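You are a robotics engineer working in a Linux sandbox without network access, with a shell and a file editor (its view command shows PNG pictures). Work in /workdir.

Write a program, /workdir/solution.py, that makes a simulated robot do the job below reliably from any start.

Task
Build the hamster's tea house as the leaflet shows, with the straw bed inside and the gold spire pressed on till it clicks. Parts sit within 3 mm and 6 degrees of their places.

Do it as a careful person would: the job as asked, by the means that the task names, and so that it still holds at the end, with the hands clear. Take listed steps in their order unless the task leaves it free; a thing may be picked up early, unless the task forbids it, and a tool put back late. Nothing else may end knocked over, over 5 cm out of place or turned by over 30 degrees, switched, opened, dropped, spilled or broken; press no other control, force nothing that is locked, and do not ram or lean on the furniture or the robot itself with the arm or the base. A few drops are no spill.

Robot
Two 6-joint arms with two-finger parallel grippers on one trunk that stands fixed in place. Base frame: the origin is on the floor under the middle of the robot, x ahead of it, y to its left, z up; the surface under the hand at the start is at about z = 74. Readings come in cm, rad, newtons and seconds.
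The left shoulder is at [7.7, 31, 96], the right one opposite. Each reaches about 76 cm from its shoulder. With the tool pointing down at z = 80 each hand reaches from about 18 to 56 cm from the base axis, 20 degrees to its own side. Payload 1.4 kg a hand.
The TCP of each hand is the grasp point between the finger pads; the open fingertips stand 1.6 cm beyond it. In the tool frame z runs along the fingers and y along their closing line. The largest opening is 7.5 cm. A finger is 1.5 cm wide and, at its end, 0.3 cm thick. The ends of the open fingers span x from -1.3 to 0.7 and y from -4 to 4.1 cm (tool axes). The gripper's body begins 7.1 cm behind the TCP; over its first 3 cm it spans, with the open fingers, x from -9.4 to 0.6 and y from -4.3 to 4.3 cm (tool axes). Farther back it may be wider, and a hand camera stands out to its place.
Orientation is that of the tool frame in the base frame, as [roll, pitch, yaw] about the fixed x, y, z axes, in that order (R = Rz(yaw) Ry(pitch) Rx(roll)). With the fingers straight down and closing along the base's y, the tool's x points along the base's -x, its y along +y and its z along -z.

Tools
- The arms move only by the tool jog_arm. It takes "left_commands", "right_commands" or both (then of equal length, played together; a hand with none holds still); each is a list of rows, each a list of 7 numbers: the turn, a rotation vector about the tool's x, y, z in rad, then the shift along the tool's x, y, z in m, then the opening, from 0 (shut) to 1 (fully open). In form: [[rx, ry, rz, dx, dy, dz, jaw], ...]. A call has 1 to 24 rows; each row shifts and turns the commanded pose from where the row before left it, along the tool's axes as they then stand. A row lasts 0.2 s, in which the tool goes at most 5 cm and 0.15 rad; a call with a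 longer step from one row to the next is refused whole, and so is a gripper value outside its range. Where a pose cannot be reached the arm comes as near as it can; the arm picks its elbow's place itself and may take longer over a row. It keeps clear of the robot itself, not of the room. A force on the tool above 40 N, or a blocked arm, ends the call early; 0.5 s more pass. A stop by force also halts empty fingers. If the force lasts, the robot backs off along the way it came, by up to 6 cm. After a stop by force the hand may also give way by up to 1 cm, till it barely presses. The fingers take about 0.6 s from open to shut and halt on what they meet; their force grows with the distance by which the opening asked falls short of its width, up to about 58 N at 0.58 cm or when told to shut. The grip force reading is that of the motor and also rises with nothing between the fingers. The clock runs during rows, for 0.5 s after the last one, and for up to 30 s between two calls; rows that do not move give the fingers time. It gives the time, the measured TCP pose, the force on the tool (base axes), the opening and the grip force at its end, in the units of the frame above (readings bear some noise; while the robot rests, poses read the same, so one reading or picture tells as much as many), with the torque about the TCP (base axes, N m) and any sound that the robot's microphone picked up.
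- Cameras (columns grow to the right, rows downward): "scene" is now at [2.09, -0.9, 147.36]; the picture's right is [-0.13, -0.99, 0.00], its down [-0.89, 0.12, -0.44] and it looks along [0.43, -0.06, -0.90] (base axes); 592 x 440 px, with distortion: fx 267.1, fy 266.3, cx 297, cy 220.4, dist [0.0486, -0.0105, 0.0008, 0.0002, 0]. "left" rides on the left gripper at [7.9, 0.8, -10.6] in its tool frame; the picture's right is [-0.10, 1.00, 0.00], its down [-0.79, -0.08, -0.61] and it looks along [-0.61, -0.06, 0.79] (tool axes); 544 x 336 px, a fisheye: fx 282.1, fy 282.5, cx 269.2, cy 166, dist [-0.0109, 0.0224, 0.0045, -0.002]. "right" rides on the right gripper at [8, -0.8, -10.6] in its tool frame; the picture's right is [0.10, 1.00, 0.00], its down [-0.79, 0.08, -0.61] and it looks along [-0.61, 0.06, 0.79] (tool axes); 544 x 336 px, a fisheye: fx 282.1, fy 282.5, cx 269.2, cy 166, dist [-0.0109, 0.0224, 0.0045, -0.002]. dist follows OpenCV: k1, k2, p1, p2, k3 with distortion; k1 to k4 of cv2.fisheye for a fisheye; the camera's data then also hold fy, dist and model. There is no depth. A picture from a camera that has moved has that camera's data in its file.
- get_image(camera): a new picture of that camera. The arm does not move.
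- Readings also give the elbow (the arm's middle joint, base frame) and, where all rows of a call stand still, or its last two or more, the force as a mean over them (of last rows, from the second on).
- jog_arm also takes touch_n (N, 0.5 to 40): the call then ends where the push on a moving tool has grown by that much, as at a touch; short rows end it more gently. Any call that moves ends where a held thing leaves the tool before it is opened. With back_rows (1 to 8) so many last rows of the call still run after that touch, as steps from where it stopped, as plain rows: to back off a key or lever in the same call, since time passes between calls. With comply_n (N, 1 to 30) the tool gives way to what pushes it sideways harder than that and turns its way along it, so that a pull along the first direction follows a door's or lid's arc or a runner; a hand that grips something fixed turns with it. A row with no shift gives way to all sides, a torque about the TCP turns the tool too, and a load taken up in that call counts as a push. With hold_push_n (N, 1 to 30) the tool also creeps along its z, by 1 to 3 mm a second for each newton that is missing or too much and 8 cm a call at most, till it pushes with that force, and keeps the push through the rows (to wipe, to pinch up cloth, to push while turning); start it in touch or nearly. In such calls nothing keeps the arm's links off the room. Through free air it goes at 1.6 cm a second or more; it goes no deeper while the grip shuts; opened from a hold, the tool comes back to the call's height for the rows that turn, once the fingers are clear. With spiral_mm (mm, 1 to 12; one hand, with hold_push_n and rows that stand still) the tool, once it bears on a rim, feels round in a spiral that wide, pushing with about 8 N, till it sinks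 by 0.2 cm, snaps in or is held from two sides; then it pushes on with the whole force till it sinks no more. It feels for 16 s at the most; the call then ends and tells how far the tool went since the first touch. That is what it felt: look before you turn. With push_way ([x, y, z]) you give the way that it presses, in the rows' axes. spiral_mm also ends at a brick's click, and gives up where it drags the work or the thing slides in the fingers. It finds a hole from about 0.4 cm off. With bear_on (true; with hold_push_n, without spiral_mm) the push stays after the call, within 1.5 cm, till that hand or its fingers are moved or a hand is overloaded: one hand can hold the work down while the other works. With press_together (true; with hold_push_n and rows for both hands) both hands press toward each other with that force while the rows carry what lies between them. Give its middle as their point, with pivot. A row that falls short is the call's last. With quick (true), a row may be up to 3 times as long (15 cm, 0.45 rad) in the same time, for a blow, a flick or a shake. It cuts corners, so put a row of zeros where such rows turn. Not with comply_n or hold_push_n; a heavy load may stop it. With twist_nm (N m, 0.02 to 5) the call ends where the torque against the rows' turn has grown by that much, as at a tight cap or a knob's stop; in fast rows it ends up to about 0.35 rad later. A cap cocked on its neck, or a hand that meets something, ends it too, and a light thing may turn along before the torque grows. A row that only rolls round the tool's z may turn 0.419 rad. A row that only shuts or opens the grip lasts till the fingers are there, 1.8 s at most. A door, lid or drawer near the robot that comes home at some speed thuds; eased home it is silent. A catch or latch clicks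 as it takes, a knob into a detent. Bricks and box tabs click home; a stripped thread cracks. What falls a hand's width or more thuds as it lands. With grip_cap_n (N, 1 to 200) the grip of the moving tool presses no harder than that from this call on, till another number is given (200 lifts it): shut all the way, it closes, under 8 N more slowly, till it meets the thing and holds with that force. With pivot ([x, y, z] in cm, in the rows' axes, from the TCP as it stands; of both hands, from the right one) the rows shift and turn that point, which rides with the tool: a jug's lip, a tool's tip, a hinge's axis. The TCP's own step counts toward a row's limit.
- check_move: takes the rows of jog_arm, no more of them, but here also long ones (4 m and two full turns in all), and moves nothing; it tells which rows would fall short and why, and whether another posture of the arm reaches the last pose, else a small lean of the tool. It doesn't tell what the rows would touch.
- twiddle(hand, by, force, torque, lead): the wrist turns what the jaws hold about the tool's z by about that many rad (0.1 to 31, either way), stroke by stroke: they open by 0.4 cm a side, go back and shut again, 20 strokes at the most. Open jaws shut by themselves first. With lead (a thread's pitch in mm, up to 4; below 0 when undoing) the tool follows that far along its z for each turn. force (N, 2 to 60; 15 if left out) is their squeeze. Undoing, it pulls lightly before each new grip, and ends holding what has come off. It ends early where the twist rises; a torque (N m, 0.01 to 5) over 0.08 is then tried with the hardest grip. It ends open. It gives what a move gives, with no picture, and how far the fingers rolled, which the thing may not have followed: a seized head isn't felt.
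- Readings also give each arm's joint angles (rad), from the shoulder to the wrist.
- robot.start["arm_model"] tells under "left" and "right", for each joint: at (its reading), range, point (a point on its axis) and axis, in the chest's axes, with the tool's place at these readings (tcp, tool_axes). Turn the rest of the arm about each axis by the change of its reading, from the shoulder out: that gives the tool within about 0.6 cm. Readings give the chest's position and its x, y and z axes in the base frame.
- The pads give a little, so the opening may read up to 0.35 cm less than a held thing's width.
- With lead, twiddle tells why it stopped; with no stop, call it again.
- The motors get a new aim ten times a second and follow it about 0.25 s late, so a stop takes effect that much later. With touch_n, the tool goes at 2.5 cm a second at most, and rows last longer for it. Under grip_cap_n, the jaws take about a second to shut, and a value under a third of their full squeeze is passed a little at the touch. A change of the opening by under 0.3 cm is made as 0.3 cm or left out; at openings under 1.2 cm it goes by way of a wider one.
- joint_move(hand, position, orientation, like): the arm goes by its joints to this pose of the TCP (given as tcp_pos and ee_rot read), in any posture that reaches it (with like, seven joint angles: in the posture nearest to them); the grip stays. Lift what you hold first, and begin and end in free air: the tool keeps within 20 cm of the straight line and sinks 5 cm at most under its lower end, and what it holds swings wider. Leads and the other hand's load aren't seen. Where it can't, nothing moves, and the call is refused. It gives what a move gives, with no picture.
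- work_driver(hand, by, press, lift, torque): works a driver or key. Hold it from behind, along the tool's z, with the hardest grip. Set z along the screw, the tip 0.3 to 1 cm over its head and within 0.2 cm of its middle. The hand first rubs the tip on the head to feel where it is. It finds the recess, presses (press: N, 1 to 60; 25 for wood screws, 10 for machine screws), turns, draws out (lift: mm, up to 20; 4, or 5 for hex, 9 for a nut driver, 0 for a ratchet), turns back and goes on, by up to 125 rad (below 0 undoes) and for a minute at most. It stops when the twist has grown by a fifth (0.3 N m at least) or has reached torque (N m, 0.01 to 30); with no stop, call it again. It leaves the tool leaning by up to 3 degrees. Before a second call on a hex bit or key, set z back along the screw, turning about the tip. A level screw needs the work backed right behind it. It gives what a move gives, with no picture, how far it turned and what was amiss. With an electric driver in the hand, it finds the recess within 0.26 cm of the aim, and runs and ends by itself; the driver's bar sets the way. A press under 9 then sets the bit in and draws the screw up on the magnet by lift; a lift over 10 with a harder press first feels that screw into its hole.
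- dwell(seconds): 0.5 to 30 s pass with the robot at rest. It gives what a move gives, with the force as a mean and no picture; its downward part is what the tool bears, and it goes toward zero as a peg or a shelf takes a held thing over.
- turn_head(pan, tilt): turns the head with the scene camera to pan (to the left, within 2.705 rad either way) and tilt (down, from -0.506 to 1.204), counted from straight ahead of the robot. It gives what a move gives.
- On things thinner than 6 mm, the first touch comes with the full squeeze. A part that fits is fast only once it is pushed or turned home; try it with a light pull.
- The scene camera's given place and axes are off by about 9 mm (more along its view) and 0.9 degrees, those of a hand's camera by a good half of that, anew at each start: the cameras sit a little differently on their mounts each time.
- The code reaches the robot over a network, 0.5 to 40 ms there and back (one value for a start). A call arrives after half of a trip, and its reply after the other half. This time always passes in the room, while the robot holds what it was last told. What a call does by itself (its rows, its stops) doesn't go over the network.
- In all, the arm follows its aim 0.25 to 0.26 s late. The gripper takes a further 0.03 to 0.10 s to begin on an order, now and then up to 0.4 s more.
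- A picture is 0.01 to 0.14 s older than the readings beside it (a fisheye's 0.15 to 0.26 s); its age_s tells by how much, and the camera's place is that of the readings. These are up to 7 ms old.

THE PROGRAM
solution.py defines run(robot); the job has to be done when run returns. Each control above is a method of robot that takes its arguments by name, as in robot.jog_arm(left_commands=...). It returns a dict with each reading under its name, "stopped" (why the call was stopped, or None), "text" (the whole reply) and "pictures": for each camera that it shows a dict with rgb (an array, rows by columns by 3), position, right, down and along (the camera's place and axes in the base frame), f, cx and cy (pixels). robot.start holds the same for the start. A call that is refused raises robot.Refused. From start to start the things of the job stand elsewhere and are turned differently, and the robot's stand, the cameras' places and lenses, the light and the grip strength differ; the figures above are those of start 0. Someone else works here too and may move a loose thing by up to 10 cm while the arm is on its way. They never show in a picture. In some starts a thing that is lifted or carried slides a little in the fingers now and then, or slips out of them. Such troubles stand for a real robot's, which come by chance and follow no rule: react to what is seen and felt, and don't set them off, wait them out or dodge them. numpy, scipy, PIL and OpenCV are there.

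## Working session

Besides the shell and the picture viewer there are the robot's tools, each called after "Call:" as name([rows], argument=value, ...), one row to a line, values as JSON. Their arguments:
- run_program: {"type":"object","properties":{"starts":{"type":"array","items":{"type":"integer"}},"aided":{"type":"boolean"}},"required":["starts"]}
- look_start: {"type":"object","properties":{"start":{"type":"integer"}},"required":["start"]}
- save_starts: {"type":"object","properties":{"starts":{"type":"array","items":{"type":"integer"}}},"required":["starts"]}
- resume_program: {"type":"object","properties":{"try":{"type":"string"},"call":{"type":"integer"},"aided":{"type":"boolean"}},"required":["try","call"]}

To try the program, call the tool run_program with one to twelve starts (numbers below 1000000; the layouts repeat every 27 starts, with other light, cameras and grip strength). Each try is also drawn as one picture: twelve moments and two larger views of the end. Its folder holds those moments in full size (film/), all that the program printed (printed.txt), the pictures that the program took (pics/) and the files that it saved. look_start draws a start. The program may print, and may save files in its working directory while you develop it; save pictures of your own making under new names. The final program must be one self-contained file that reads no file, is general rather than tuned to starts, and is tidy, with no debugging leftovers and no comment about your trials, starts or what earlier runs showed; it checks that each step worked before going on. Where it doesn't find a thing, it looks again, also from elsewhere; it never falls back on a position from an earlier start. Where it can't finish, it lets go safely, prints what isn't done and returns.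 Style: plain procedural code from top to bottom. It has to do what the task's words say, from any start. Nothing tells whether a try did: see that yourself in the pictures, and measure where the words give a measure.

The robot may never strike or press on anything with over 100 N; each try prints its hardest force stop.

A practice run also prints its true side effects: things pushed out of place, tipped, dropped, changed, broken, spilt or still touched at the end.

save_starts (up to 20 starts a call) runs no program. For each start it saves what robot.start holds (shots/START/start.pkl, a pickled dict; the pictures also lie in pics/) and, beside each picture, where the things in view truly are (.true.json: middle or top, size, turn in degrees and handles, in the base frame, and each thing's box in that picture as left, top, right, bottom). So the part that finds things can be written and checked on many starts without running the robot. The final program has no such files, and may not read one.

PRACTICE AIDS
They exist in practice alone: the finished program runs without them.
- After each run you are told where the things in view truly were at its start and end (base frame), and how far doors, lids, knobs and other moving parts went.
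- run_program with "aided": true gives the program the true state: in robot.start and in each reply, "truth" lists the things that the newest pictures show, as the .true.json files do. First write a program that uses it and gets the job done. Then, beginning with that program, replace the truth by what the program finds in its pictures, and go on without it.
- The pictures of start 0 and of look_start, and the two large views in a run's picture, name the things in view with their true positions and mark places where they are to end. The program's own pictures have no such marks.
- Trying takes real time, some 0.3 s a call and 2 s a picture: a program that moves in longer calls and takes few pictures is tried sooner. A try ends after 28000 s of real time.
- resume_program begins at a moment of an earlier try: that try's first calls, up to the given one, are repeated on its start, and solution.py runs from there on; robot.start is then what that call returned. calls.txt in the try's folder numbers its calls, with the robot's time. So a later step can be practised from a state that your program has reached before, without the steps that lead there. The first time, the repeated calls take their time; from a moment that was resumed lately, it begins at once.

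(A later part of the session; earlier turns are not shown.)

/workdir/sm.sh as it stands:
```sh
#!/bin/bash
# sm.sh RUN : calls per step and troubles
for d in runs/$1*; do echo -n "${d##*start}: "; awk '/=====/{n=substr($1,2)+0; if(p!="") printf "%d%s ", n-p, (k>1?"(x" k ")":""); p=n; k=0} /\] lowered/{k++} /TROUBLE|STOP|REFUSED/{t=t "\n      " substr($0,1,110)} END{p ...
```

Call:
run_program(starts=[303,300,306,299,318,323,317,321,297,307,322,313])

```text
start 303: the program ran to its end; ended at 1704 s after 1398 calls; force stops 0; side effects: none; picture: runs/042_start303/film.png
truly, at the start (base frame, cm): straw bed block middle [21.8, 23.3, 76.1], turned 127.0 degrees; grooved corner post middle [49.1, 9.0, 80.3], turned -90.0 degrees; grooved corner post middle [49.1, 14.8, 80.3], turned -90.0 degrees; grooved corner post middle [49.1, 20.6, 80.3], turned -90.0 degrees; grooved corner post middle [49.1, 26.4, 80.3], turned -90.0 degrees; paper-paned wall middle [42.5, 21.0, 79.2], turned -90.0 degrees; round-window wall middle [29.1, 13.5, 79.2], turned -90.0 degrees; round-window wall middle [29.1, 24.5, 79.2], turned -90.0 degrees; doorway wall middle [36.5, 12.5, 79.2], turned -90.0 degrees; wide lower roof middle [43.5, -29.0, 77.1], turned -90.0 degrees; red upper storey middle [43.1, -45.0, 77.5], turned -49.0 degrees; pointed top roof middle [26.5, -22.9, 78.2], turned 10.0 degrees; veranda railing middle [34.8, -41.5, 77.5], turned -90.0 degrees; veranda railing middle [29.3, -41.5, 77.5], turned -90.0 degrees; gold roof spire middle [53.8, -33.6, 74.6], turned -144.0 degrees; tea house floor middle [37.3, -9.0, 76.4], turned -90.0 degrees
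truly, at the end (base frame, cm): straw bed block middle [38.9, -9.1, 77.5], turned -90.0 degrees; grooved corner post middle [43.0, -14.4, 80.5], turned -180.0 degrees; grooved corner post middle [34.6, -14.5, 80.5], turned -180.0 degrees; grooved corner post middle [43.0, -3.6, 80.5], turned 180.0 degrees; grooved corner post middle [34.5, -3.6, 80.5], turned -180.0 degrees; paper-paned wall middle [43.0, -9.0, 80.4], turned -90.0 degrees; round-window wall middle [38.7, -14.4, 80.4], turned 180.0 degrees; round-window wall middle [38.7, -3.6, 80.4], turned -180.0 degrees; doorway wall middle [34.6, -9.1, 80.4], turned -90.0 degrees; wide lower roof middle [43.5, -29.0, 77.1], turned -90.0 degrees; red upper storey middle [43.1, -45.0, 77.5], turned -48.0 degrees; pointed top roof middle [26.5, -22.9, 78.2], turned 10.0 degrees; veranda railing middle [38.2, -18.9, 76.6], turned 0.0 degrees; veranda railing middle [29.3, -41.5, 77.5], turned -90.0 degrees; gold roof spire middle [53.8, -33.6, 74.6], turned -144.0 degrees; tea house floor middle [37.3, -9.0, 76.4], turned -90.0 degrees
Stopped: there is no way to grip the railing. Not in place: railing, railing, wide roof, storey, pointed roof, spire.

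start 300: the program ran to its end; ended at 1320 s after 970 calls; force stops 0; side effects: none; picture: runs/042_start300/film.png
truly, at the start (base frame, cm): straw bed block middle [31.1, 2.4, 75.8], turned -162.0 degrees; grooved corner post middle [59.1, 19.0, 80.3], turned -90.0 degrees; grooved corner post middle [59.1, 24.8, 80.3], turned -90.0 degrees; grooved corner post middle [59.1, 30.6, 80.3], turned -90.0 degrees; grooved corner post middle [59.1, 36.4, 80.3], turned -90.0 degrees; paper-paned wall middle [52.5, 31.0, 79.2], turned -90.0 degrees; round-window wall middle [39.1, 23.5, 79.2], turned -90.0 degrees; round-window wall middle [39.1, 34.5, 79.2], turned -90.0 degrees; doorway wall middle [46.5, 22.5, 79.2], turned -90.0 degrees; wide lower roof middle [53.5, -19.0, 77.1], turned -90.0 degrees; red upper storey middle [42.4, -40.0, 76.9], turned -73.0 degrees; pointed top roof middle [35.2, -17.4, 78.2], turned -180.0 degrees; veranda railing middle [44.8, -31.5, 77.5], turned -90.0 degrees; veranda railing middle [39.3, -31.5, 77.5], turned -90.0 degrees; gold roof spire middle [49.8, -31.5, 76.4], turned -72.0 degrees; tea house floor middle [47.3, 1.0, 76.4], turned -90.0 degrees
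truly, at the end (base frame, cm): straw bed block middle [48.7, 1.0, 77.5], turned 90.0 degrees; grooved corner post middle [53.0, -4.4, 80.5], turned -90.0 degrees; grooved corner post middle [44.6, -4.4, 80.5], turned -90.0 degrees; grooved corner post middle [53.0, 6.4, 80.5], turned -90.0 degrees; grooved corner post middle [44.6, 6.4, 80.5], turned -90.0 degrees; paper-paned wall middle [53.0, 0.9, 80.4], turned -90.0 degrees; round-window wall middle [48.7, -4.4, 80.4], turned 0.0 degrees; doorway wall middle [44.6, 0.9, 80.4], turned -90.0 degrees; wide lower roof middle [48.7, 1.0, 84.8], turned -90.0 degrees; red upper storey middle [48.7, 0.9, 86.4], turned 0.0 degrees; pointed top roof middle [48.7, 0.9, 89.9], turned -90.0 degrees; veranda railing middle [40.6, 6.0, 77.7], turned -90.0 degrees; veranda railing middle [40.6, -4.0, 77.7], turned -90.0 degrees; gold roof spire middle [48.7, 0.9, 93.2], turned -49.0 degrees
The tea house is built.

start 306: the program ran to its end; ended at 3930 s after 3655 calls; force stops 0; side effects: none; picture: runs/042_start306/film.png
truly, at the start (base frame, cm): straw bed block middle [33.9, 11.0, 76.3], turned 124.0 degrees; grooved corner post middle [59.1, 9.0, 80.3], turned -90.0 degrees; grooved corner post middle [59.1, 14.8, 80.3], turned -90.0 degrees; grooved corner post middle [59.1, 20.6, 80.3], turned -90.0 degrees; grooved corner post middle [59.1, 26.4, 80.3], turned -90.0 degrees; paper-paned wall middle [52.5, 21.0, 79.2], turned -90.0 degrees; round-window wall middle [39.1, 13.5, 79.2], turned -90.0 degrees; round-window wall middle [39.1, 24.5, 79.2], turned -90.0 degrees; doorway wall middle [46.5, 12.5, 79.2], turned -90.0 degrees; wide lower roof middle [57.9, -46.4, 76.8],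 turned 77.0 degrees; red upper storey middle [42.5, -50.4, 76.7], turned -82.0 degrees; pointed top roof middle [38.8, -25.5, 78.2], turned -90.0 degrees; veranda railing middle [44.8, -41.5, 77.5], turned -90.0 degrees; veranda railing middle [39.3, -41.5, 77.5], turned -90.0 degrees; gold roof spire middle [34.2, -18.8, 76.4], turned 11.0 degrees; tea house floor middle [47.3, -9.0, 76.4], turned -90.0 degrees
truly, at the end (base frame, cm): straw bed block middle [48.8, -9.0, 77.5], turned 90.0 degrees; grooved corner post middle [53.1, -14.7, 80.6], turned -90.0 degrees; grooved corner post middle [44.8, -14.8, 80.6], turned -180.0 degrees; grooved corner post middle [53.1, -3.3, 80.5], turned -90.0 degrees; grooved corner post middle [44.7, -3.2, 80.6], turned -90.0 degrees; paper-paned wall middle [53.1, -8.8, 80.4], turned -90.0 degrees; round-window wall middle [49.0, -14.7, 80.5], turned -179.0 degrees; round-window wall middle [48.9, -3.2, 80.5], turned -1.0 degrees; doorway wall middle [44.8, -8.5, 80.9], turned -89.0 degrees; wide lower roof middle [49.3, -8.9, 85.9], turned 90.0 degrees; red upper storey middle [42.5, -50.7, 76.6], turned -87.0 degrees; pointed top roof middle [38.8, -25.5, 78.2], turned -90.0 degrees; veranda railing middle [40.7, -4.0, 77.7], turned 90.0 degrees; veranda railing middle [40.7, -13.9, 77.7], turned 90.0 degrees; gold roof spire middle [34.2, -18.6, 76.4], turned 90.0 degrees
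Stopped: the wide roof does not go in. Not in place: wide roof, storey, pointed roof, spire.

start 299: the program ran to its end; ended at 1583 s after 1275 calls; force stops 0; side effects: none; picture: runs/042_start299/film.png
truly, at the start (base frame, cm): straw bed block middle [36.7, 12.5, 76.0], turned -103.0 degrees; grooved corner post middle [64.1, 24.0, 80.3], turned -90.0 degrees; grooved corner post middle [64.1, 29.8, 80.3], turned -90.0 degrees; grooved corner post middle [64.1, 35.6, 80.3], turned -90.0 degrees; grooved corner post middle [64.1, 41.4, 80.3], turned -90.0 degrees; paper-paned wall middle [57.5, 36.0, 79.2], turned -90.0 degrees; round-window wall middle [44.1, 28.5, 79.2], turned -90.0 degrees; round-window wall middle [44.1, 39.5, 79.2], turned -90.0 degrees; doorway wall middle [51.5, 27.5, 79.2], turned -90.0 degrees; wide lower roof middle [58.5, -14.0, 77.1], turned -90.0 degrees; red upper storey middle [57.5, -34.7, 76.9], turned -117.0 degrees; pointed top roof middle [40.7, -16.7, 78.2], turned 86.0 degrees; veranda railing middle [49.8, -26.5, 77.5], turned -90.0 degrees; veranda railing middle [44.3, -26.5, 77.5], turned -90.0 degrees; gold roof spire middle [40.7, -1.1, 76.4], turned -2.0 degrees
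truly, at the end (base frame, cm): straw bed block middle [53.8, 6.0, 77.5], turned 90.0 degrees; grooved corner post middle [58.0, 0.6, 80.5], turned -90.0 degrees; grooved corner post middle [49.6, 0.6, 80.5], turned -90.0 degrees; grooved corner post middle [58.0, 11.4, 80.5], turned -91.0 degrees; grooved corner post middle [49.6, 11.5, 80.5], turned -90.0 degrees; paper-paned wall middle [58.0, 6.0, 80.4], turned -90.0 degrees; round-window wall middle [53.8, 0.6, 80.4], turned -1.0 degrees; round-window wall middle [53.8, 11.5, 80.4], turned 180.0 degrees; doorway wall middle [49.6, 6.0, 80.4], turned -90.0 degrees; wide lower roof middle [53.8, 6.0, 84.8], turned -90.0 degrees; red upper storey middle [53.9, 6.0, 86.4], turned -90.0 degrees; pointed top roof middle [53.9, 6.0, 89.9], turned 90.0 degrees; veranda railing middle [45.6, 11.0, 77.7], turned -90.0 degrees; veranda railing middle [45.6, 1.0, 77.7], turned -90.0 degrees; gold roof spire middle [53.9, 6.0, 93.2], turned -30.0 degrees
The tea house is built.

start 318: the program ran to its end; ended at 2326 s after 1868 calls; force stops 0; side effects: none; picture: runs/042_start318/film.png
truly, at the start (base frame, cm): straw bed block middle [38.5, 11.0, 76.3], turned 153.0 degrees; grooved corner post middle [64.1, 24.0, 80.3], turned -90.0 degrees; grooved corner post middle [64.1, 29.8, 80.3], turned -90.0 degrees; grooved corner post middle [64.1, 35.6, 80.3], turned -90.0 degrees; grooved corner post middle [64.1, 41.4, 80.3], turned -90.0 degrees; paper-paned wall middle [57.5, 36.0, 79.2], turned -90.0 degrees; round-window wall middle [44.1, 28.5, 79.2], turned -90.0 degrees; round-window wall middle [44.1, 39.5, 79.2], turned -90.0 degrees; doorway wall middle [51.5, 27.5, 79.2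], turned -90.0 degrees; wide lower roof middle [58.5, -14.0, 77.1], turned -90.0 degrees; red upper storey middle [38.5, -19.6, 77.5], turned -27.0 degrees; pointed top roof middle [37.9, -2.0, 78.2], turned -88.0 degrees; veranda railing middle [49.8, -26.5, 77.5], turned -90.0 degrees; veranda railing middle [44.3, -26.5, 77.5], turned -90.0 degrees; gold roof spire middle [46.4, -32.4, 76.4], turned 146.0 degrees
truly, at the end (base frame, cm): straw bed block middle [53.8, 5.9, 77.5], turned 90.0 degrees; grooved corner post middle [58.1, 0.6, 80.5], turned -89.0 degrees; grooved corner post middle [49.6, 0.6, 80.5], turned -90.0 degrees; grooved corner post middle [58.0, 11.4, 80.5], turned -89.0 degrees; grooved corner post middle [49.6, 11.4, 80.5], turned -90.0 degrees; paper-paned wall middle [58.1, 6.1, 80.4], turned -90.0 degrees; round-window wall middle [53.8, 0.5, 80.4], turned -180.0 degrees; round-window wall middle [53.7, 11.4, 80.4], turned -179.0 degrees; doorway wall middle [49.6, 6.0, 80.4], turned -90.0 degrees; wide lower roof middle [58.5, -14.0, 77.1], turned -90.0 degrees; red upper storey middle [38.5, -19.6, 77.5], turned -26.0 degrees; pointed top roof middle [37.9, -2.0, 78.2], turned -88.0 degrees; veranda railing middle [49.8, -26.5, 77.5], turned -90.0 degrees; veranda railing middle [44.3, -26.5, 77.5], turned -90.0 degrees; gold roof spire middle [46.5, -32.2, 76.4], turned 56.0 degrees
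Stopped: the wall cannot be brought to its place. Not in place: wall, railing, railing, wide roof, storey, pointed roof, spire.

start 323: the program ran to its end; ended at 1774 s after 1324 calls; force stops 0; side effects: none; picture: runs/042_start323/film.png
truly, at the start (base frame, cm): straw bed block middle [52.6, 43.1, 76.3], turned 162.0 degrees; grooved corner post middle [64.1, 24.0, 80.3], turned -90.0 degrees; grooved corner post middle [64.1, 29.8, 80.3], turned -90.0 degrees; grooved corner post middle [64.1, 35.6, 80.3], turned -90.0 degrees; grooved corner post middle [64.1, 41.4, 80.3], turned -90.0 degrees; paper-paned wall middle [57.5, 36.0, 79.2], turned -90.0 degrees; round-window wall middle [44.1, 28.5, 79.2], turned -90.0 degrees; round-window wall middle [44.1, 39.5, 79.2], turned -90.0 degrees; doorway wall middle [51.5, 27.5, 79.2], turned -90.0 degrees; wide lower roof middle [58.5, -14.0, 77.1], turned -90.0 degrees; red upper storey middle [56.7, -26.6, 77.5], turned -11.0 degrees; pointed top roof middle [38.9, -1.6, 78.2], turned 0.0 degrees; veranda railing middle [49.8, -26.5, 77.5], turned -90.0 degrees; veranda railing middle [44.3, -26.5, 77.5], turned -90.0 degrees; gold roof spire middle [41.0, -28.4, 76.4], turned -52.0 degrees; tea house floor middle [52.3, 6.0, 76.4], turned -90.0 degrees
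truly, at the end (base frame, cm): straw bed block middle [53.9, 6.1, 77.5], turned 90.0 degrees; grooved corner post middle [58.0, 0.6, 80.5], turned -90.0 degrees; grooved corner post middle [49.6, 0.6, 80.5], turned -91.0 degrees; grooved corner post middle [58.0, 11.4, 80.5], turned -90.0 degrees; grooved corner post middle [49.6, 11.4, 80.5], turned -90.0 degrees; paper-paned wall middle [58.1, 6.1, 80.4], turned -90.0 degrees; round-window wall middle [53.8, 0.6, 80.4], turned 0.0 degrees; round-window wall middle [53.8, 11.4, 80.4], turned -179.0 degrees; doorway wall middle [49.6, 6.0, 80.4], turned -90.0 degrees; wide lower roof middle [53.8, 6.0, 84.8], turned -90.0 degrees; red upper storey middle [53.9, 6.0, 86.4], turned -90.0 degrees; pointed top roof middle [53.9, 6.0, 89.9], turned 0.0 degrees; veranda railing middle [45.6, 11.0, 77.7], turned -90.0 degrees; veranda railing middle [45.6, 1.0, 77.7], turned -90.0 degrees; gold roof spire middle [53.9, 6.0, 93.2], turned 50.0 degrees
The tea house is built.

start 317: the program ran to its end; ended at 1504 s after 1118 calls; force stops 0; side effects: none; picture: runs/042_start317/film.png
truly, at the start (base frame, cm): straw bed block middle [34.2, 17.8, 76.3], turned -75.0 degrees; grooved corner post middle [59.1, 9.0, 80.3], turned -90.0 degrees; grooved corner post middle [59.1, 14.8, 80.3], turned -90.0 degrees; grooved corner post middle [59.1, 20.6, 80.3], turned -90.0 degrees; grooved corner post middle [59.1, 26.4, 80.3], turned -90.0 degrees; paper-paned wall middle [52.5, 21.0, 79.2], turned -90.0 degrees; round-window wall middle [39.1, 13.5, 79.2], turned -90.0 degrees; round-window wall middle [39.1, 24.5, 79.2], turned -90.0 degrees; doorway wall middle [46.5, 12.5, 79.2],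 turned -90.0 degrees; wide lower roof middle [58.4, -41.9, 77.1], turned -133.0 degrees; red upper storey middle [34.1, -38.0, 77.5], turned 153.0 degrees; pointed top roof middle [34.3, -27.2, 78.2], turned 110.0 degrees; veranda railing middle [44.8, -41.5, 77.5], turned -90.0 degrees; veranda railing middle [39.3, -41.5, 77.5], turned -90.0 degrees; gold roof spire middle [54.7, -25.2, 76.4], turned 160.0 degrees; tea house floor middle [47.3, -9.0, 76.4], turned -90.0 degrees
truly, at the end (base frame, cm): straw bed block middle [48.7, -9.1, 77.5], turned -90.0 degrees; grooved corner post middle [53.0, -14.4, 80.5], turned -90.0 degrees; grooved corner post middle [44.6, -14.4, 80.5], turned 180.0 degrees; grooved corner post middle [53.0, -3.6, 80.5], turned -90.0 degrees; grooved corner post middle [44.6, -3.6, 80.5], turned -90.0 degrees; round-window wall middle [48.8, -14.4, 80.4], turned 180.0 degrees; round-window wall middle [48.8, -3.6, 80.4], turned 0.0 degrees; doorway wall middle [44.6, -9.0, 80.4], turned -90.0 degrees; wide lower roof middle [48.8, -8.9, 84.8], turned -90.0 degrees; red upper storey middle [48.8, -8.9, 86.4], turned 91.0 degrees; pointed top roof middle [48.8, -8.9, 89.9], turned 1.0 degrees; veranda railing middle [40.6, -4.0, 77.7], turned 90.0 degrees; veranda railing middle [40.6, -14.0, 77.7], turned 90.0 degrees; gold roof spire middle [48.8, -8.9, 93.2], turned 140.0 degrees
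The tea house is built.

start 321: the program ran to its end; ended at 1301 s after 968 calls; force stops 0; side effects: none; picture: runs/042_start321/film.png
truly, at the start (base frame, cm): straw bed block middle [22.7, -11.9, 76.3], turned 124.0 degrees; grooved corner post middle [49.1, 9.0, 80.3], turned -90.0 degrees; grooved corner post middle [49.1, 14.8, 80.3], turned -90.0 degrees; grooved corner post middle [49.1, 20.6, 80.3], turned -90.0 degrees; grooved corner post middle [49.1, 26.4, 80.3], turned -90.0 degrees; paper-paned wall middle [42.5, 21.0, 79.2], turned -90.0 degrees; round-window wall middle [29.1, 13.5, 79.2], turned -90.0 degrees; round-window wall middle [29.1, 24.5, 79.2], turned -90.0 degrees; doorway wall middle [36.5, 12.5, 79.2], turned -90.0 degrees; wide lower roof middle [43.5, -29.0, 77.1], turned -90.0 degrees; red upper storey middle [34.5, -50.4, 76.7], turned -172.0 degrees; pointed top roof middle [23.0, -25.3, 78.2], turned -164.0 degrees; veranda railing middle [34.8, -41.5, 77.5], turned -90.0 degrees; veranda railing middle [29.3, -41.5, 77.5], turned -90.0 degrees; gold roof spire middle [34.5, -37.1, 76.4], turned -2.0 degrees; tea house floor middle [37.3, -9.0, 76.4], turned -90.0 degrees
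truly, at the end (base frame, cm): straw bed block middle [38.8, -9.1, 77.5], turned -90.0 degrees; grooved corner post middle [43.1, -14.4, 80.5], turned -180.0 degrees; grooved corner post middle [34.7, -14.4, 80.5], turned -180.0 degrees; grooved corner post middle [43.1, -3.6, 80.5], turned -90.0 degrees; grooved corner post middle [34.6, -3.6, 80.5], turned -180.0 degrees; round-window wall middle [38.9, -14.4, 80.4], turned -180.0 degrees; round-window wall middle [38.9, -3.5, 80.4], turned -180.0 degrees; doorway wall middle [34.7, -9.0, 80.4], turned -89.0 degrees; wide lower roof middle [38.9, -8.9, 84.8], turned -90.0 degrees; red upper storey middle [39.0, -8.9, 86.4], turned -90.0 degrees; pointed top roof middle [39.0, -8.9, 89.9], turned 0.0 degrees; veranda railing middle [30.6, -4.0, 77.7], turned 90.0 degrees; veranda railing middle [30.7, -14.1, 77.7], turned 90.0 degrees; gold roof spire middle [39.0, -8.9, 93.2], turned -79.0 degrees; tea house floor middle [37.3, -9.0, 76.4], turned -90.0 degrees; tea house kit board middle [37.3, -9.0, 75.4], turned -90.0 degrees
The tea house is built.

start 297: the program ran to its end; ended at 1357 s after 998 calls; force stops 0; side effects: none; picture: runs/042_start297/film.png
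truly, at the start (base frame, cm): straw bed block middle [24.9, 9.9, 76.3], turned -11.0 degrees; grooved corner post middle [49.1, 14.0, 80.3], turned -90.0 degrees; grooved corner post middle [49.1, 19.8, 80.3], turned -90.0 degrees; grooved corner post middle [49.1, 25.6, 80.3], turned -90.0 degrees; grooved corner post middle [49.1, 31.4, 80.3], turned -90.0 degrees; paper-paned wall middle [42.5, 26.0, 79.2], turned -90.0 degrees; round-window wall middle [29.1, 18.5, 79.2], turned -90.0 degrees; round-window wall middle [29.1, 29.5, 79.2], turned -90.0 degrees; doorway wall middle [36.5, 17.5, 79.2], turned -90.0 degrees; wide lower roof middle [43.5, -24.0, 77.1], turned -90.0 degrees; red upper storey middle [24.6, -42.0, 77.5], turned 163.0 degrees; pointed top roof middle [26.8, -19.9, 78.2], turned 111.0 degrees; veranda railing middle [34.8, -36.5, 77.5], turned -90.0 degrees; veranda railing middle [29.3, -36.5, 77.5], turned -90.0 degrees; gold roof spire middle [51.9, -37.3, 76.4], turned -98.0 degrees; tea house floor middle [37.3, -4.0, 76.4], turned -90.0 degrees
truly, at the end (base frame, cm): straw bed block middle [38.7, -4.1, 77.5], turned -90.0 degrees; grooved corner post middle [43.0, -9.4, 80.5], turned -90.0 degrees; grooved corner post middle [34.6, -9.4, 80.5], turned 180.0 degrees; grooved corner post middle [43.0, 1.4, 80.5], turned -90.0 degrees; grooved corner post middle [34.6, 1.4, 80.5], turned -90.0 degrees; round-window wall middle [38.8, -9.4, 80.4], turned 180.0 degrees; round-window wall middle [38.8, 1.5, 80.4], turned -180.0 degrees; doorway wall middle [34.6, -4.0, 80.4], turned -90.0 degrees; wide lower roof middle [38.8, -4.0, 84.8], turned -90.0 degrees; red upper storey middle [38.8, -4.0, 86.4], turned 0.0 degrees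; pointed top roof middle [38.8, -4.0, 89.9], turned -180.0 degrees; veranda railing middle [30.6, 1.1, 77.7], turned 90.0 degrees; veranda railing middle [30.6, -8.9, 77.7], turned -90.0 degrees; gold roof spire middle [38.8, -4.0, 93.2], turned -107.0 degrees
The tea house is built.

start 307: the program ran to its end; ended at 1556 s after 1148 calls; force stops 0; side effects: none; picture: runs/042_start307/film.png
truly, at the start (base frame, cm): straw bed block middle [28.5, 16.5, 76.3], turned -63.0 degrees; grooved corner post middle [54.1, 24.0, 80.3], turned -90.0 degrees; grooved corner post middle [54.1, 29.8, 80.3], turned -90.0 degrees; grooved corner post middle [54.1, 35.6, 80.3], turned -90.0 degrees; grooved corner post middle [54.1, 41.4, 80.3], turned -90.0 degrees; paper-paned wall middle [47.5, 36.0, 79.2], turned -90.0 degrees; round-window wall middle [34.1, 28.5, 79.2], turned -90.0 degrees; round-window wall middle [34.1, 39.5, 79.2], turned -90.0 degrees; doorway wall middle [41.5, 27.5, 79.2], turned -90.0 degrees; wide lower roof middle [48.5, -14.0, 77.1], turned -90.0 degrees; red upper storey middle [47.2, -34.1, 77.2], turned -25.0 degrees; pointed top roof middle [33.8, -10.5, 78.2], turned -90.0 degrees; veranda railing middle [39.8, -26.5, 77.5], turned -90.0 degrees; veranda railing middle [34.3, -26.5, 77.5], turned -90.0 degrees; gold roof spire middle [26.1, -1.6, 74.7], turned -86.0 degrees; tea house floor middle [42.3, 6.0, 76.4], turned -90.0 degrees
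truly, at the end (base frame, cm): straw bed block middle [43.8, 6.1, 77.5], turned -90.0 degrees; grooved corner post middle [48.0, 0.6, 80.5], turned -90.0 degrees; grooved corner post middle [39.6, 0.6, 80.5], turned -90.0 degrees; grooved corner post middle [48.0, 11.4, 80.5], turned -90.0 degrees; grooved corner post middle [39.6, 11.4, 80.5], turned -90.0 degrees; paper-paned wall middle [48.0, 6.0, 80.4], turned 90.0 degrees; round-window wall middle [43.8, 0.6, 80.4], turned 0.0 degrees; doorway wall middle [39.6, 6.0, 80.4], turned -90.0 degrees; wide lower roof middle [43.9, 6.0, 84.8], turned -90.0 degrees; red upper storey middle [43.9, 6.0, 86.4], turned 90.0 degrees; pointed top roof middle [44.0, 6.0, 89.9], turned -90.0 degrees; veranda railing middle [35.6, 11.0, 77.7], turned -90.0 degrees; veranda railing middle [35.7, 1.0, 77.7], turned -90.0 degrees; gold roof spire middle [44.0, 6.0, 93.2], turned -162.0 degrees
The tea house is built.

start 322: the program ran to its end; ended at 1618 s after 1156 calls; force stops 0; side effects: none; picture: runs/042_start322/film.png
truly, at the start (base frame, cm): straw bed block middle [28.5, 20.9, 76.3], turned 51.0 degrees; grooved corner post middle [54.1, 29.0, 80.3], turned -90.0 degrees; grooved corner post middle [54.1, 34.8, 80.3], turned -90.0 degrees; grooved corner post middle [54.1, 40.6, 80.3], turned -90.0 degrees; grooved corner post middle [54.1, 46.4, 80.3], turned -90.0 degrees; paper-paned wall middle [47.5, 41.0, 79.2], turned -90.0 degrees; round-window wall middle [34.1, 33.5, 79.2], turned -90.0 degrees; round-window wall middle [34.1, 44.5, 79.2], turned -90.0 degrees; doorway wall middle [41.5, 32.5, 79.2], turned -90.0 degrees; wide lower roof middle [49.2, -12.6, 77.1],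 turned -85.0 degrees; red upper storey middle [29.5, -14.6, 77.5], turned 115.0 degrees; pointed top roof middle [33.8, -5.5, 78.2], turned -90.0 degrees; veranda railing middle [39.8, -21.5, 77.5], turned -90.0 degrees; veranda railing middle [34.3, -21.5, 77.5], turned -90.0 degrees; gold roof spire middle [35.4, 1.3, 76.4], turned 111.0 degrees; tea house floor middle [42.3, 11.0, 76.4], turned -90.0 degrees
truly, at the end (base frame, cm): straw bed block middle [43.9, 11.0, 77.5], turned 90.0 degrees; grooved corner post middle [48.0, 5.7, 80.5], turned -90.0 degrees; grooved corner post middle [39.6, 5.7, 80.5], turned -92.0 degrees; grooved corner post middle [48.0, 16.5, 80.5], turned -90.0 degrees; grooved corner post middle [39.6, 16.5, 80.5], turned -90.0 degrees; paper-paned wall middle [48.0, 11.1, 80.4], turned 90.0 degrees; round-window wall middle [43.9, 5.7, 80.4], turned 180.0 degrees; doorway wall middle [39.6, 11.0, 80.4], turned 91.0 degrees; wide lower roof middle [43.9, 11.1, 84.8], turned -90.0 degrees; red upper storey middle [43.9, 11.1, 86.4], turned -180.0 degrees; pointed top roof middle [43.9, 11.1, 89.9], turned -89.0 degrees; veranda railing middle [35.6, 16.1, 77.7], turned -90.0 degrees; veranda railing middle [35.6, 6.1, 77.7], turned -90.0 degrees; gold roof spire middle [43.9, 11.1, 93.2], turned -161.0 degrees; tea house floor middle [42.3, 11.1, 76.4], turned -90.0 degrees; tea house kit board middle [42.3, 11.0, 75.4], turned -90.0 degrees
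The tea house is built.

start 313: the program ran to its end; ended at 1175 s after 864 calls; force stops 0; side effects: none; picture: runs/042_start313/film.png
truly, at the start (base frame, cm): straw bed block middle [52.0, 24.6, 76.3], turned -92.0 degrees; grooved corner post middle [59.1, 24.0, 80.3], turned -90.0 degrees; grooved corner post middle [59.1, 29.8, 80.3], turned -90.0 degrees; grooved corner post middle [59.1, 35.6, 80.3], turned -90.0 degrees; grooved corner post middle [59.1, 41.4, 80.3], turned -90.0 degrees; paper-paned wall middle [52.5, 36.0, 79.2], turned -90.0 degrees; round-window wall middle [39.1, 28.5, 79.2], turned -90.0 degrees; round-window wall middle [39.1, 39.5, 79.2], turned -90.0 degrees; doorway wall middle [46.5, 27.5, 79.2], turned -90.0 degrees; wide lower roof middle [53.5, -14.0, 77.1], turned -90.0 degrees; red upper storey middle [53.2, -35.1, 76.8], turned 80.0 degrees; pointed top roof middle [35.4, -10.2, 78.2], turned -117.0 degrees; veranda railing middle [44.8, -26.5, 77.5], turned -90.0 degrees; veranda railing middle [39.3, -26.5, 77.5], turned -90.0 degrees; gold roof spire middle [47.4, -32.5, 76.4], turned -105.0 degrees; tea house floor middle [47.3, 6.0, 76.4], turned -90.0 degrees
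truly, at the end (base frame, cm): straw bed block middle [48.8, 6.1, 77.5], turned -90.0 degrees; grooved corner post middle [53.1, 0.7, 80.5], turned -90.0 degrees; grooved corner post middle [44.6, 0.7, 80.5], turned -90.0 degrees; grooved corner post middle [53.0, 11.5, 80.5], turned -90.0 degrees; grooved corner post middle [44.6, 11.4, 80.5], turned -90.0 degrees; paper-paned wall middle [53.1, 6.0, 80.4], turned -90.0 degrees; round-window wall middle [48.9, 0.7, 80.4], turned 0.0 degrees; round-window wall middle [48.9, 11.5, 80.4], turned -180.0 degrees; doorway wall middle [44.6, 6.0, 80.4], turned -90.0 degrees; wide lower roof middle [48.8, 6.0, 84.8], turned -90.0 degrees; red upper storey middle [48.9, 6.0, 86.4], turned -180.0 degrees; pointed top roof middle [48.9, 6.0, 89.9], turned -90.0 degrees; veranda railing middle [40.6, 11.1, 77.7], turned -90.0 degrees; veranda railing middle [40.7, 1.1, 77.7], turned -90.0 degrees; gold roof spire middle [48.9, 6.0, 93.2], turned 164.0 degrees
The tea house is built.
```

```bash
cd /workdir && ./sm.sh 042 30; cat lg.sh
```

```text
297: 0 42 69 55 46 50 73 63 65 63 53 68 62 65 48 145 | real 2339.58
299: 0 71 62 43 49 59 62 62 57 316(x8) 70 56 102(x2) 52 52 131 | real 2955.35
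300: 0 60 50 48 54 44 72 56 72 70 54 65 56 43 50 117 | real 2464.35
      [959] STOP left stopped in row 2 (left hand): the arm was blocked; the commanded pose is now the measured one 
303: 0 236(x4) 105 45 51 51 51 60 73 50 633(x16) | real 3105.06
      [786] STOP right stopped in row 8 (right hand): the held thing left the tool; the commanded pose is now the me
      [787] TROUBLE the railing has slipped from the fingers
      [1099] TROUBLE the railing does not go in
      [1359] TROUBLE the railing does not go in
      [1363] STOP right stopped in row 22 (right hand): the held thing left the tool; the commanded pose is now the 
      [1364] TROUBLE the railing has slipped from the fingers
      [1375] TROUBLE there is no way to grip the railing
      [1382] TROUBLE there is no way to grip the railing
      [1389] TROUBLE there is no way to grip the railing
      [1396] TROUBLE there is no way to grip the railing
306: 0 42 110(x2) 121(x2) 52 47 56 68 74 396(x5) 142(x4) 55 2454(x64) | real 7604.03
      [223] TROUBLE the seat is out of reach with this grip
      [791] TROUBLE the wall cannot be lined up
      [1525] TROUBLE the wide roof does not go in
      [1824] TROUBLE the wide roof does not go in
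      [2100] TROUBLE the wide roof does not go in
      [2402] TROUBLE the wide roof does not go in
      [2712] TROUBLE the wide roof does not go in
      [3019] TROUBLE the wide roof does not go in
      [3340] TROUBLE the wide roof does not go in
      [3647] TROUBLE the wide roof does not go in
307: 127 46 50 58 48 45 68 62 60 66 60 59 98(x2) 52 47 164 | real 2671.92
313: 0 45 48 45 44 40 56 59 59 67 59 61 43 54 47 106 | real 2131.32
317: 0 51 113(x2) 61 49 47 69 87 69 137(x3) 54 106(x2) 43 49 46 94 | real 2682.53
318: 0 53 60 53 57 49 69 100(x2) 56 1333(x25) | real 4222.82
      [657] TROUBLE the wall has not stayed in its place
      [864] TROUBLE the wall has not stayed in its place
      [1036] TROUBLE the wall has not stayed in its place
      [1266] TROUBLE the wall has not stayed in its place
      [1410] TROUBLE the wall has not stayed in its place
      [1605] TROUBLE the wall has not stayed in its place
      [1866] TROUBLE the wall has not stayed in its place
321: 0 43 58 46 61 48 74 66 59 56 81(x2) 79(x2) 47 52 53 107 | real 2381.22
322: 0 52 50 68 42 41 75 54 55 61 56 200(x5) 51 58 46 216 | real 2795.44
323: 0 43 61 57 57 56 75 66 55 258(x5) 51 47 80 44 59 272 | real 3136.52
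#!/bin/bash
# lg.sh RUN from to [exclude pattern]
awk -F'[][]' -v a=$2 -v b=$3 '/^\[[0-9]+\]/{on=($2+0>=a && $2+0<=b)} on' runs/$1*/log.txt | grep -v "guess\|  camera\|${4:-  miss}" | sed 's/np.float64//g; s/array//g; s/  */ /g; s/\[ /[/g; s/ \]/]/g; s/[(),]//g' | cut -c1-${5:-170}
```

```bash
cd /workdir && grep "=====" runs/042_start318/log.txt | cut -c1-80; ./lg.sh 042_start318 490 870 'miss \|widen\|follow' 190 | head -150
```

```text
[38] ===== surveyed robot t 62.90 real 75.35 cpu 11.69
[38] ===== step 0 bed robot t 62.90 real 76.35 cpu 11.99
[91] ===== step 1 post robot t 132.00 real 211.73 cpu 21.54
[151] ===== step 2 post robot t 204.00 real 356.16 cpu 28.84
[204] ===== step 3 post robot t 269.30 real 483.97 cpu 37.79
[261] ===== step 4 post robot t 337.80 real 572.56 cpu 44.84
[310] ===== step 5 wall robot t 397.70 real 658.04 cpu 52.46
[379] ===== step 6 wall robot t 483.40 real 802.86 cpu 63.06
[479] ===== step 7 wall robot t 600.70 real 1082.30 cpu 86.56
[535] ===== step 8 wall robot t 675.40 real 1272.83 cpu 95.82
[1868] ===== end robot t 2325.90 real 4222.82 cpu 322.19
[491] gap 0.32 force 35.60
[495] watch t [-23.54 -6.18 23.] r [-17.9 136.3 7.]
[500] look ['left' 0.83 [-0.05 0.07 -0.14 0.45 -0.23 0.03] 'right' 0.7 [-0.18 -0.04 -0.11 0.26 -0.42 -0.12]]
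[500] part wall 0.87 [0.02 -0.01 -0.02 0.04 0.08 0.14] t [-2.73 0.14 10.01] r [0.4 -0.5 -0.7]
[500] line up True 0 [0.03 -0.14 -0.21 -0.43 0.51 0.67]
[504] look ['left' 0.86 [-0.02 -0.05 -0.03 -0.03 -0.02 -0.05] 'right' 0.68 [-0.01 -0.  -0.03 0.  -0.05 0.]]
[504] part wall 0.86 [0.01 -0. -0.01 0.01 0.04 0.03] t [-2.62 -0.08 9.85] r [-0. -0.5 -0.1]
[504] line up True 1 [-0.08 0.08 -0.05 0.02 0.53 0.12]
[504] line up False 0 [0.02 0.03 -0.99 -0.24 0.01 0.12]
[508] look ['left' 0.85 [-0.01 -0.01 -0.04 0.06 0.01 0.04] 'right' 0.69 [0.  0.01 -0.01 -0.  -0.02 0.]]
[508] part wall 0.86 [-0. -0. -0. 0.01 0. 0.04] t [-2.65 -0.07 8.84] r [0. -0.6 -0.2]
[508] line up False 1 [0.05 0.02 0.01 -0.27 0.06 0.21]
[508] lower 5.64 [-0.05 0.07 -5.64 -0. 0.58 0.21] F [0.6 -0.1 0.2]
[509] lower 5.47 [0. 0.08 -5.47 -0.11 0.42 0.22] F [-0.9 1.5 -0.9]
[510] lower 5.46 [-0.02 0.03 -5.46 -0.11 0.42 0.16] F [0.0 0.0 -0.5]
[511] lower 5.18 [0.16 -0.13 -5.18 -0.39 -0.05 0.12] F [4.2 -2.2 1.6]
[512] lower 5.20 [-0.1 0.02 -5.2 -0.12 0.37 0.18] F [1.9 -1.6 -0.1]
[513] lower 5.17 [0.03 -0.07 -5.17 -0.34 0.16 0.15] F [-2.8 0.6 -0.6]
[514] lower 5.12 [-0.1 0.01 -5.12 -0.12 0.42 0.16] F [1.5 -1.0 0.3]
[515] lower 4.80 [0.23 -0.09 -4.8 -0.5 -0.31 0.17] F [3.3 -0.7 0.2]
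[516] lower 4.46 [0.03 0.09 -4.46 -0.39 -0.05 0.24] F [-4.0 0.9 -1.3]
[517] lower 4.37 [0.04 0.07 -4.37 -0.39 -0.16 0.28] F [-4.5 2.0 0.0]
[518] lower 3.77 [-0.07 -0. -3.77 -0.79 -0.22 0.18] F [-3.3 2.2 0.3]
[519] lower 3.37 [-0.14 -0.01 -3.37 -0.79 -0.38 0.19] F [-1.0 -0.4 2.1]
[520] lower 2.90 [-0.14 0.02 -2.9 -0.9 -0.7 0.2] F [-0.2 -0.3 1.7]
[521] lower 2.01 [-0. -0.11 -2.01 -0.4 0.42 0.28] F [9.2 -3.8 0.7]
[522] lower 1.52 [-0.09 0.01 -1.52 -0.34 0.31 0.32] F [-3.6 2.5 1.1]
[523] lower 0.77 [-0.08 0.02 -0.77 -0.62 -0.06 0.24] F [-4.8 2.8 0.6]
[524] lower 0.29 [0.09 -0.01 -0.29 -0.9 -0.53 0.36] F [-6.5 1.5 0.2]
[525] lower 0.05 [-0.03 0.1 -0.05 -0.79 -0.43 0.38] F [-1.2 1.1 1.7]
[526] lower 0.02 [-0.03 0.05 -0.02 -0.79 -0.54 0.37] F [0.7 -0.2 2.1]
[529] look ['left' 0.73 [-0.04 0.07 0.03 0.13 -0.26 0.33] 'right' 0.68 [-0.02 0.03 0.  -0.01 0.01 0.02]]
[529] part wall 0.82 [0. -0. -0.01 0.01 0.01 0.02] t [-2.67 -0. 3.3] r [0.7 0.1 0.]
[529] lowered 0.10 [-0.03 0. -0.1 -0.7 -0.13 -0.04]
[535] look ['left' 0.83 [0.03 -0.02 -0.03 -0.15 0.11 -0.16] 'right' 0.68 [-0.  0.  -0.02 -0.02 0.05 -0.05]]
[535] part wall 0.84 [0.01 -0. -0.01 -0.07 0.06 -0.19] t [-2.69 -0. 1.19] r [-0.1 0.1 -0.2]
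[535] stuck at 2.00 0.44 1.95
[535] stuck at 1.60 0.57 1.52
[535] stuck at 1.20 0.73 1.11
[535] stuck at 0.80 0.76 0.76
[535] stuck at 0.40 0.83 0.34
[535] placed 0.84 [-0.01 0. 0.01 0.07 -0.06 0.19]
[535] ===== step 8 wall robot t 675.40 real 1272.83 cpu 95.82
[535] plan left 19.70 open 2.56 lean 30.00 t [5.2 32.98 6.5] r [-110.4 -110.4 -29.6] to t [-0.8 21.5 0.] r [0. 0. 0.] 1.0 0.0
[540] look ['left' 0.85 [-0.03 0.07 0.15 0.09 -0.09 0.34]]
[540] part wall 0.96 [0. 0.02 -0.01 0.33 -0.55 -0.08] t [5.21 30.03 -0.01] r [0.3 -0.5 -0.1]
[543] look ['left' 0.82 [0.05 0.03 -0.  0.  0.15 0.01]]
[543] part wall 0.80 [0. -0.01 -0. 0.02 0.28 -0.01] t [5.21 30.02 -0.01] r [0.4 -0.3 -0.1]
[548] gap 0.32 force 35.80
[551] watch t [-17.21 4.28 11.61] r [-49.5 119.4 24.5]
[556] look ['left' 0.77 [0.05 -0.03 -0.04 -0.05 -0.03 0.] 'right' 0.68 [0.29 0.12 -0.05 -0.31 -0.09 0.08]]
[556] part wall 0.52 [0.01 -0. -0.01 -0.01 -0.04 0.18] t [-0.85 21.5 2.76] r [0.3 0.9 -0.8]
[556] line up False 0 [0.26 -0.05 -1.31 -0.43 -1.48 0.77]
[561] look ['left' 0.76 [0.03 0.05 -0.  -0.  0.01 0.07] 'right' 0.66 [0.01 -0.  0.01 0.02 -0.01 -0.]]
[561] part wall 0.50 [0. 0. 0. -0.02 0.01 0.03] t [-0.52 21.42 1.44] r [0.1 -0.5 -0.2]
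[561] line up False 1 [-0.07 0.03 0.01 -0.29 -0.17 0.23]
[561] lower 1.44 [-0.28 0.08 -1.44 -0.13 0.46 0.23] F [2.2 -0.7 0.5]
[562] lower 1.36 [-0.05 0.02 -1.36 -0.31 -0.12 0.35] F [4.0 -1.3 0.3]
[563] lower 1.30 [-0.18 0.06 -1.3 -0.19 0.22 0.38] F [-1.5 0.2 0.2]
[564] lower 1.08 [-0.1 0.1 -1.08 -0.19 -0.07 0.38] F [1.8 -0.4 -0.6]
[565] lower 1.06 [-0.04 0.08 -1.06 -0.42 -0.22 0.46] F [-1.1 0.5 -0.3]
[566] lower 1.05 [-0.05 0.06 -1.05 -0.42 -0.22 0.46] F [-1.7 -0.6 1.4]
[567] lower 1.06 [-0.05 0.06 -1.06 -0.42 -0.22 0.46] F [-3.1 0.5 -0.2]
[568] lower 1.04 [-0.05 0.06 -1.04 -0.48 -0.22 0.46] F [-2.2 0.5 0.1]
[569] lower 1.00 [-0.03 0.09 -1. -0.48 -0.31 0.52] F [-3.9 1.8 2.5]
[570] lower 1.00 [-0.05 -0.03 -1. -1.39 -0.3 0.79] F [-0.6 -0.3 1.3]
[571] lower 1.03 [-0.02 0.08 -1.03 -1.39 -0.3 1.01] F [1.0 -1.2 0.4]
[572] lower 1.06 [-0.02 0.18 -1.06 -0.88 -0.31 0.8] F [0.2 -0.2 0.3]
[573] lower 0.53 [0.08 -0.01 -0.53 -1.48 -0.29 0.1] F [2.5 0.2 -1.1]
[574] lower 0.23 [-0.02 0.06 -0.23 -0.18 -0.11 -0.56] F [-2.5 0.5 1.3]
[575] lower 0.06 [-0.09 0.17 -0.06 -0.18 0.03 -0.36] F [-1.8 0.8 1.8]
[576] lower -0.08 [0.06 0.17 0.08 -0.29 -0.31 -0.27] F [-6.7 2.2 2.7]
[579] look ['left' 0.78 [-0.02 0.04 0.01 -0.05 0.05 0.07] 'right' 0.65 [0.  -0.  -0.  0.  -0.01 -0.]]
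[579] part wall 0.66 [0. -0. -0. -0.02 -0.11 0.02] t [-0.84 21.26 0.04] r [-0.4 0.2 0.4]
[579] lowered 0.04 [0.04 0.24 -0.04 0.35 -0.24 -0.36]
[585] look ['left' 0.76 [0.  -0.1  -0.01 -0.05 0.04 -0.1] 'right' 0.66 [-0.  -0.  0.  0.01 0.01 0.01]]
[585] part wall 0.80 [0.03 -0.13 -0.02 0.66 -0.28 0.39] t [-0.77 21.37 -0.02] r [0.7 -0.3 0.4]
[585] placed 0.80 [-0.03 0.13 0.02 -0.66 0.28 -0.39]
[585] plan left 11.73 open 2.56 lean 51.83 t [-0.81 21.58 6.39] r [96.6 -96.2 47.3] to t [5.7 0. 5.7] r [0. 0. 0.] 2.7 4.5
[591] look ['left' 0.83 [0.19 -0.18 0.42 -1.18 -0.66 0.27]]
[591] part wall 0.80 [0. -0.02 0. 0.05 0.04 -0.12] t [-0.77 21.35 -0.02] r [0.7 -0.2 0.3]
[594] look ['left' 0.82 [0.02 0.01 -0.  -0.09 0.06 0.05]]
[594] part wall 0.93 [-0.04 -0.02 0. -0.26 0.39 0.] t [-0.82 21.34 -0.02] r [0.5 0.2 0.3]
[597] gap 0.32 force 36.00
[600] watch t [-6.34 -7.37 23.12] r [-38.3 143. 11.2]
[605] look ['left' 0.66 [-0.12 0.12 -0.22 0.08 -0.1  -0.07] 'right' 0.71 [-0.08 0.12 0.04 0.07 -0.02 -0.14]]
[605] part wall 0.80 [0.03 -0.01 0. -0.06 -0.31 0.06] t [5.72 -0.38 11.97] r [-0. -2. -1.2]
[605] line up True 0 [-0.02 0.38 -2.17 0.04 2.03 1.22]
[612] look ['left' 0.68 [0.02 0.04 -0.01 -0.07 -0.09 0.08] 'right' 0.71 [-0.02 0.01 0.02 -0.02 -0.01 -0.03]]
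[612] part wall 0.85 [0.01 -0. -0. -0.02 0.04 -0.02] t [5.72 0.22 9.62] r [0.1 0.1 0.3]
[612] line up True 1 [-0.02 -0.22 0.18 -0.05 -0.07 -0.3]
[623] look ['left' 0.69 [-0.03 -0.01 0.01 0.  0.03 0.01] 'right' 0.72 [-0.  0.  0.  -0.02 -0.  -0.02]]
[623] part wall 0.86 [0.03 -0. 0.01 0.02 -0.37 0.02] t [5.7 0.07 9.75] r [0.2 0.4 0.1]
[623] line up True 2 [0. -0.07 0.05 -0.2 -0.38 -0.13]
[623] line up False 0 [0.1 -0.09 -0.9 -0.28 -0.9 -0.14]
[629] look ['left' 0.68 [0.02 0.  -0.01 -0.04 -0.08 0.02] 'right' 0.72 [-0.01 -0.01 0.02 -0.02 0.02 -0.02]]
[629] part wall 0.86 [-0.02 -0. -0. 0. 0.13 0.03] t [5.74 -0.05 8.66] r [-0.7 -0.7 -0.3]
[629] line up False 1 [0.07 0.03 0.19 0.57 0.16 0.34]
[629] lower 2.96 [-0.04 0.05 -2.96 0.65 0.69 0.34] F [0.3 0.2 -0.5]
[630] lower 2.77 [-0.03 0.07 -2.77 0.66 0.35 0.35] F [-8.5 0.9 -1.5]
[631] lower 2.11 [0.09 0.03 -2.11 0.62 -0.31 0.35] F [-6.7 0.3 -0.8]
[632] lower 1.82 [0.07 0.03 -1.82 0.51 -0.35 0.28] F [-6.8 0.3 1.0]
[633] lower 0.66 [0.19 -0.02 -0.66 0.32 -1.2 0.34] F [-5.3 0.6 0.4]
[634] lower 0.25 [0. 0.01 -0.25 0.42 -0.83 0.3] F [-5.8 0.7 1.3]
[635] lower 0.09 [-0.2 0.04 -0.09 0.51 -0.32 0.29] F [-2.5 0.5 1.6]
[636] lower -0.03 [-0.09 0.04 0.03 0.41 -0.66 0.29] F [-3.3 0.1 2.0]
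[639] look ['left' 0.65 [-0.  0.01 -0.  0.05 0.12 0.09] 'right' 0.72 [0.03 -0.  -0.01 0.01 0.01 0.03]]
[639] part wall 0.71 [0. 0. -0. 0.09 -0.02 -0.05] t [5.64 -0.06 5.61] r [-1.3 1. 0.]
[639] lowered -0.09 [0.06 0.06 0.09 1.27 -1.04 -0.03]
[645] look ['left' 0.71 [0.01 0.03 -0.04 -0.05 0.03 -0.03] 'right' 0.69 [0.02 0.01 -0.01 -0.02 0.02 -0.01]]
[645] part wall 0.18 [-0.03 0.01 -0. 0.05 -0.22 0.06] t [5.67 0.01 1.2] r [0. -0.2 0.1]
[645] stuck at 4.50 0.21 4.49
[645] stuck at 4.10 0.20 4.13
[645] stuck at 3.70 0.19 3.70
[645] stuck at 3.30 0.22 3.30
[645] stuck at 2.90 0.22 2.89
[645] stuck at 2.50 0.13 2.47
[645] stuck at 2.10 0.18 1.93
[645] stuck at 1.70 0.35 1.67
[645] stuck at 1.30 0.40 1.37
[645] stuck at 0.90 0.22 0.94
[645] stuck at 0.50 0.16 0.48
[645] placed 0.18 [0.03 -0.01 0. -0.05 0.22 -0.06]
[652] look ['left' 0.62 [0.04 -0.1  -0.  0.48 -0.6  0.14]]
[652] part wall 0.44 [0.4 0.02 0.53 -1.46 6.98 0.79] t [6.1 0.02 1.73] r [-1.5 7. 0.8]
[652] stuck at 4.50 0.00 4.50
[652] stuck at 4.10 0.00 4.11
[652] stuck at 3.70 0.00 3.70
[652] stuck at 3.30 0.10 3.18
[652] stuck at 2.90 0.11 2.93
[652] stuck at 2.50 0.00 2.49
[652] stuck at 2.10 0.45 1.89
[652] stuck at 1.70 0.43 1.63
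[652] stuck at 1.30 0.44 1.38
[652] stuck at 0.90 0.43 1.13
[652] stuck at 0.50 0.01 0.49
[652] placed 0.44 [-0.4 -0.02 -0.53 1.46 -6.98 -0.79]
[657] look ['left' 0.65 [0.04 0.02 -0.06 0.04 -0.03 -0.21]]
[657] part wall 0.22 [0.03 -0. 0.07 -0.02 0.61 0.01] t [5.73 -0. 1.27] r [-0. 0.6 0.]
[657] stuck at 4.50 0.00 4.50
[657] stuck at 4.10 0.00 4.10
[657] stuck at 3.70 0.00 3.69
[657] stuck at 3.30 0.00 3.30
[657] stuck at 2.90 0.00 2.90
[657] stuck at 2.50 0.00 2.50
[657] stuck at 2.10 0.00 2.11
[657] stuck at 1.70 0.00 1.70
[657] stuck at 1.30 0.00 1.31
[657] stuck at 0.90 0.00 0.90
[657] stuck at 0.50 0.23 0.29
```

```bash
cd /workdir && cat ov.py; cat show.py; ls runs/042_start318 | grep "o_06\|o_08"
```

```text
# ov.py RUN scale ncols name[:x0,y0,x1,y1] ...   (names are prefixes after o_; coordinates in the 2x overlay)
import sys,glob,cv2
from show import grid
run=sys.argv[1]; sc=float(sys.argv[2]); ims=[]
for a in sys.argv[4:]:
    n,*c=a.split(':'); num,*rest=n.split('_')
    d=run if '/' in run else glob.glob(f'runs/{run}*')[0]
    for f in sorted(glob.glob(f"{d}/o_{int(num):04d}_{'_'.join(rest)}*.jpg")):
        im=cv2.imread(f)
        if c: x0,y0,x1,y1=map(int,c[0].split(',')); im=im[y0:y1,x0:x1]
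        im=cv2.resize(im,None,fx=sc,fy=sc,interpolation=cv2.INTER_AREA if sc<1 else cv2.INTER_CUBIC)
        cv2.putText(im,f.split('o_')[-1][:-4],(5,20),0,0.6,(0,255,255),2); ims.append(im)
grid(ims,int(sys.argv[3]))
import pickle,cv2,numpy as np,sys,json,glob
def pic(run,n):
    f=glob.glob(f'runs/{run}*/pics/{int(n):03d}_*.png')[0]
    P=json.load(open(f[:-3]+'json')); P={k:(np.array(v) if isinstance(v,list) else v) for k,v in P.items()}
    P['rgb']=cv2.imread(f)[...,::-1].copy(); P['cam']=f.split('_')[-1][:-4]; return P
def grid(ims,nc,out='v/a.png'):
    H=max(i.shape[0] for i in ims); W=max(i.shape[1] for i in ims)
    ims=[np.pad(i,((0,H-i.shape[0]),(0,W-i.shape[1]),(0,0))) for i in ims]
    while len(ims)%nc: ims.append(np.zeros_like(ims[0]))
    cv2.imwrite(out,np.vstack([np.hstack(ims[i:i+nc]) for i in range(0,len(ims),nc)]))
if __name__=='__main__':
    # show.py run scale ncols n[:x0,y0,x1,y1 in the turned picture] ...
    run=sys.argv[1]; sc=float(sys.argv[2]); nc=int(sys.argv[3]); ims=[]
    for a in sys.argv[4:]:
        n,*c=a.split(':'); P=pic(run,n); im=P['rgb'][...,::-1]
        if P['cam']!='scene': im=im[::-1,::-1]
        if c: x0,y0,x1,y1=map(int,c[0].split(',')); im=im[y0:y1,x0:x1]
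        im=cv2.resize(im,None,fx=sc,fy=sc,interpolation=cv2.INTER_CUBIC)
        cv2.putText(im,n,(5,20),0,0.6,(0,255,255),2); ims.append(im)
    grid(ims,nc)
o_0605_0.jpg
o_0605_1.jpg
o_0612_0.jpg
o_0612_1.jpg
o_0623_0.jpg
o_0623_1.jpg
o_0629_0.jpg
o_0629_1.jpg
o_0639_0.jpg
o_0639_1.jpg
o_0645_0.jpg
o_0645_1.jpg
o_0652_0.jpg
o_0657_0.jpg
o_0662_0.jpg
o_0665_0.jpg
o_0688_0.jpg
o_0688_1.jpg
o_0693_0.jpg
o_0693_1.jpg
o_0698_0.jpg
o_0698_1.jpg
o_0800_0.jpg
o_0800_1.jpg
o_0805_0.jpg
o_0805_1.jpg
o_0813_0.jpg
o_0813_1.jpg
o_0818_0.jpg
o_0818_1.jpg
o_0826_0.jpg
o_0826_1.jpg
o_0847_0.jpg
o_0847_1.jpg
o_0853_0.jpg
o_0853_1.jpg
o_0859_0.jpg
o_0864_0.jpg
o_0869_0.jpg
o_0872_0.jpg
o_0887_0.jpg
o_0887_1.jpg
o_0895_0.jpg
o_0895_1.jpg
```

```bash
cd /workdir && python3 ov.py 042_start318 0.85 2 645 652 657 639
```

```text
(no output)
```

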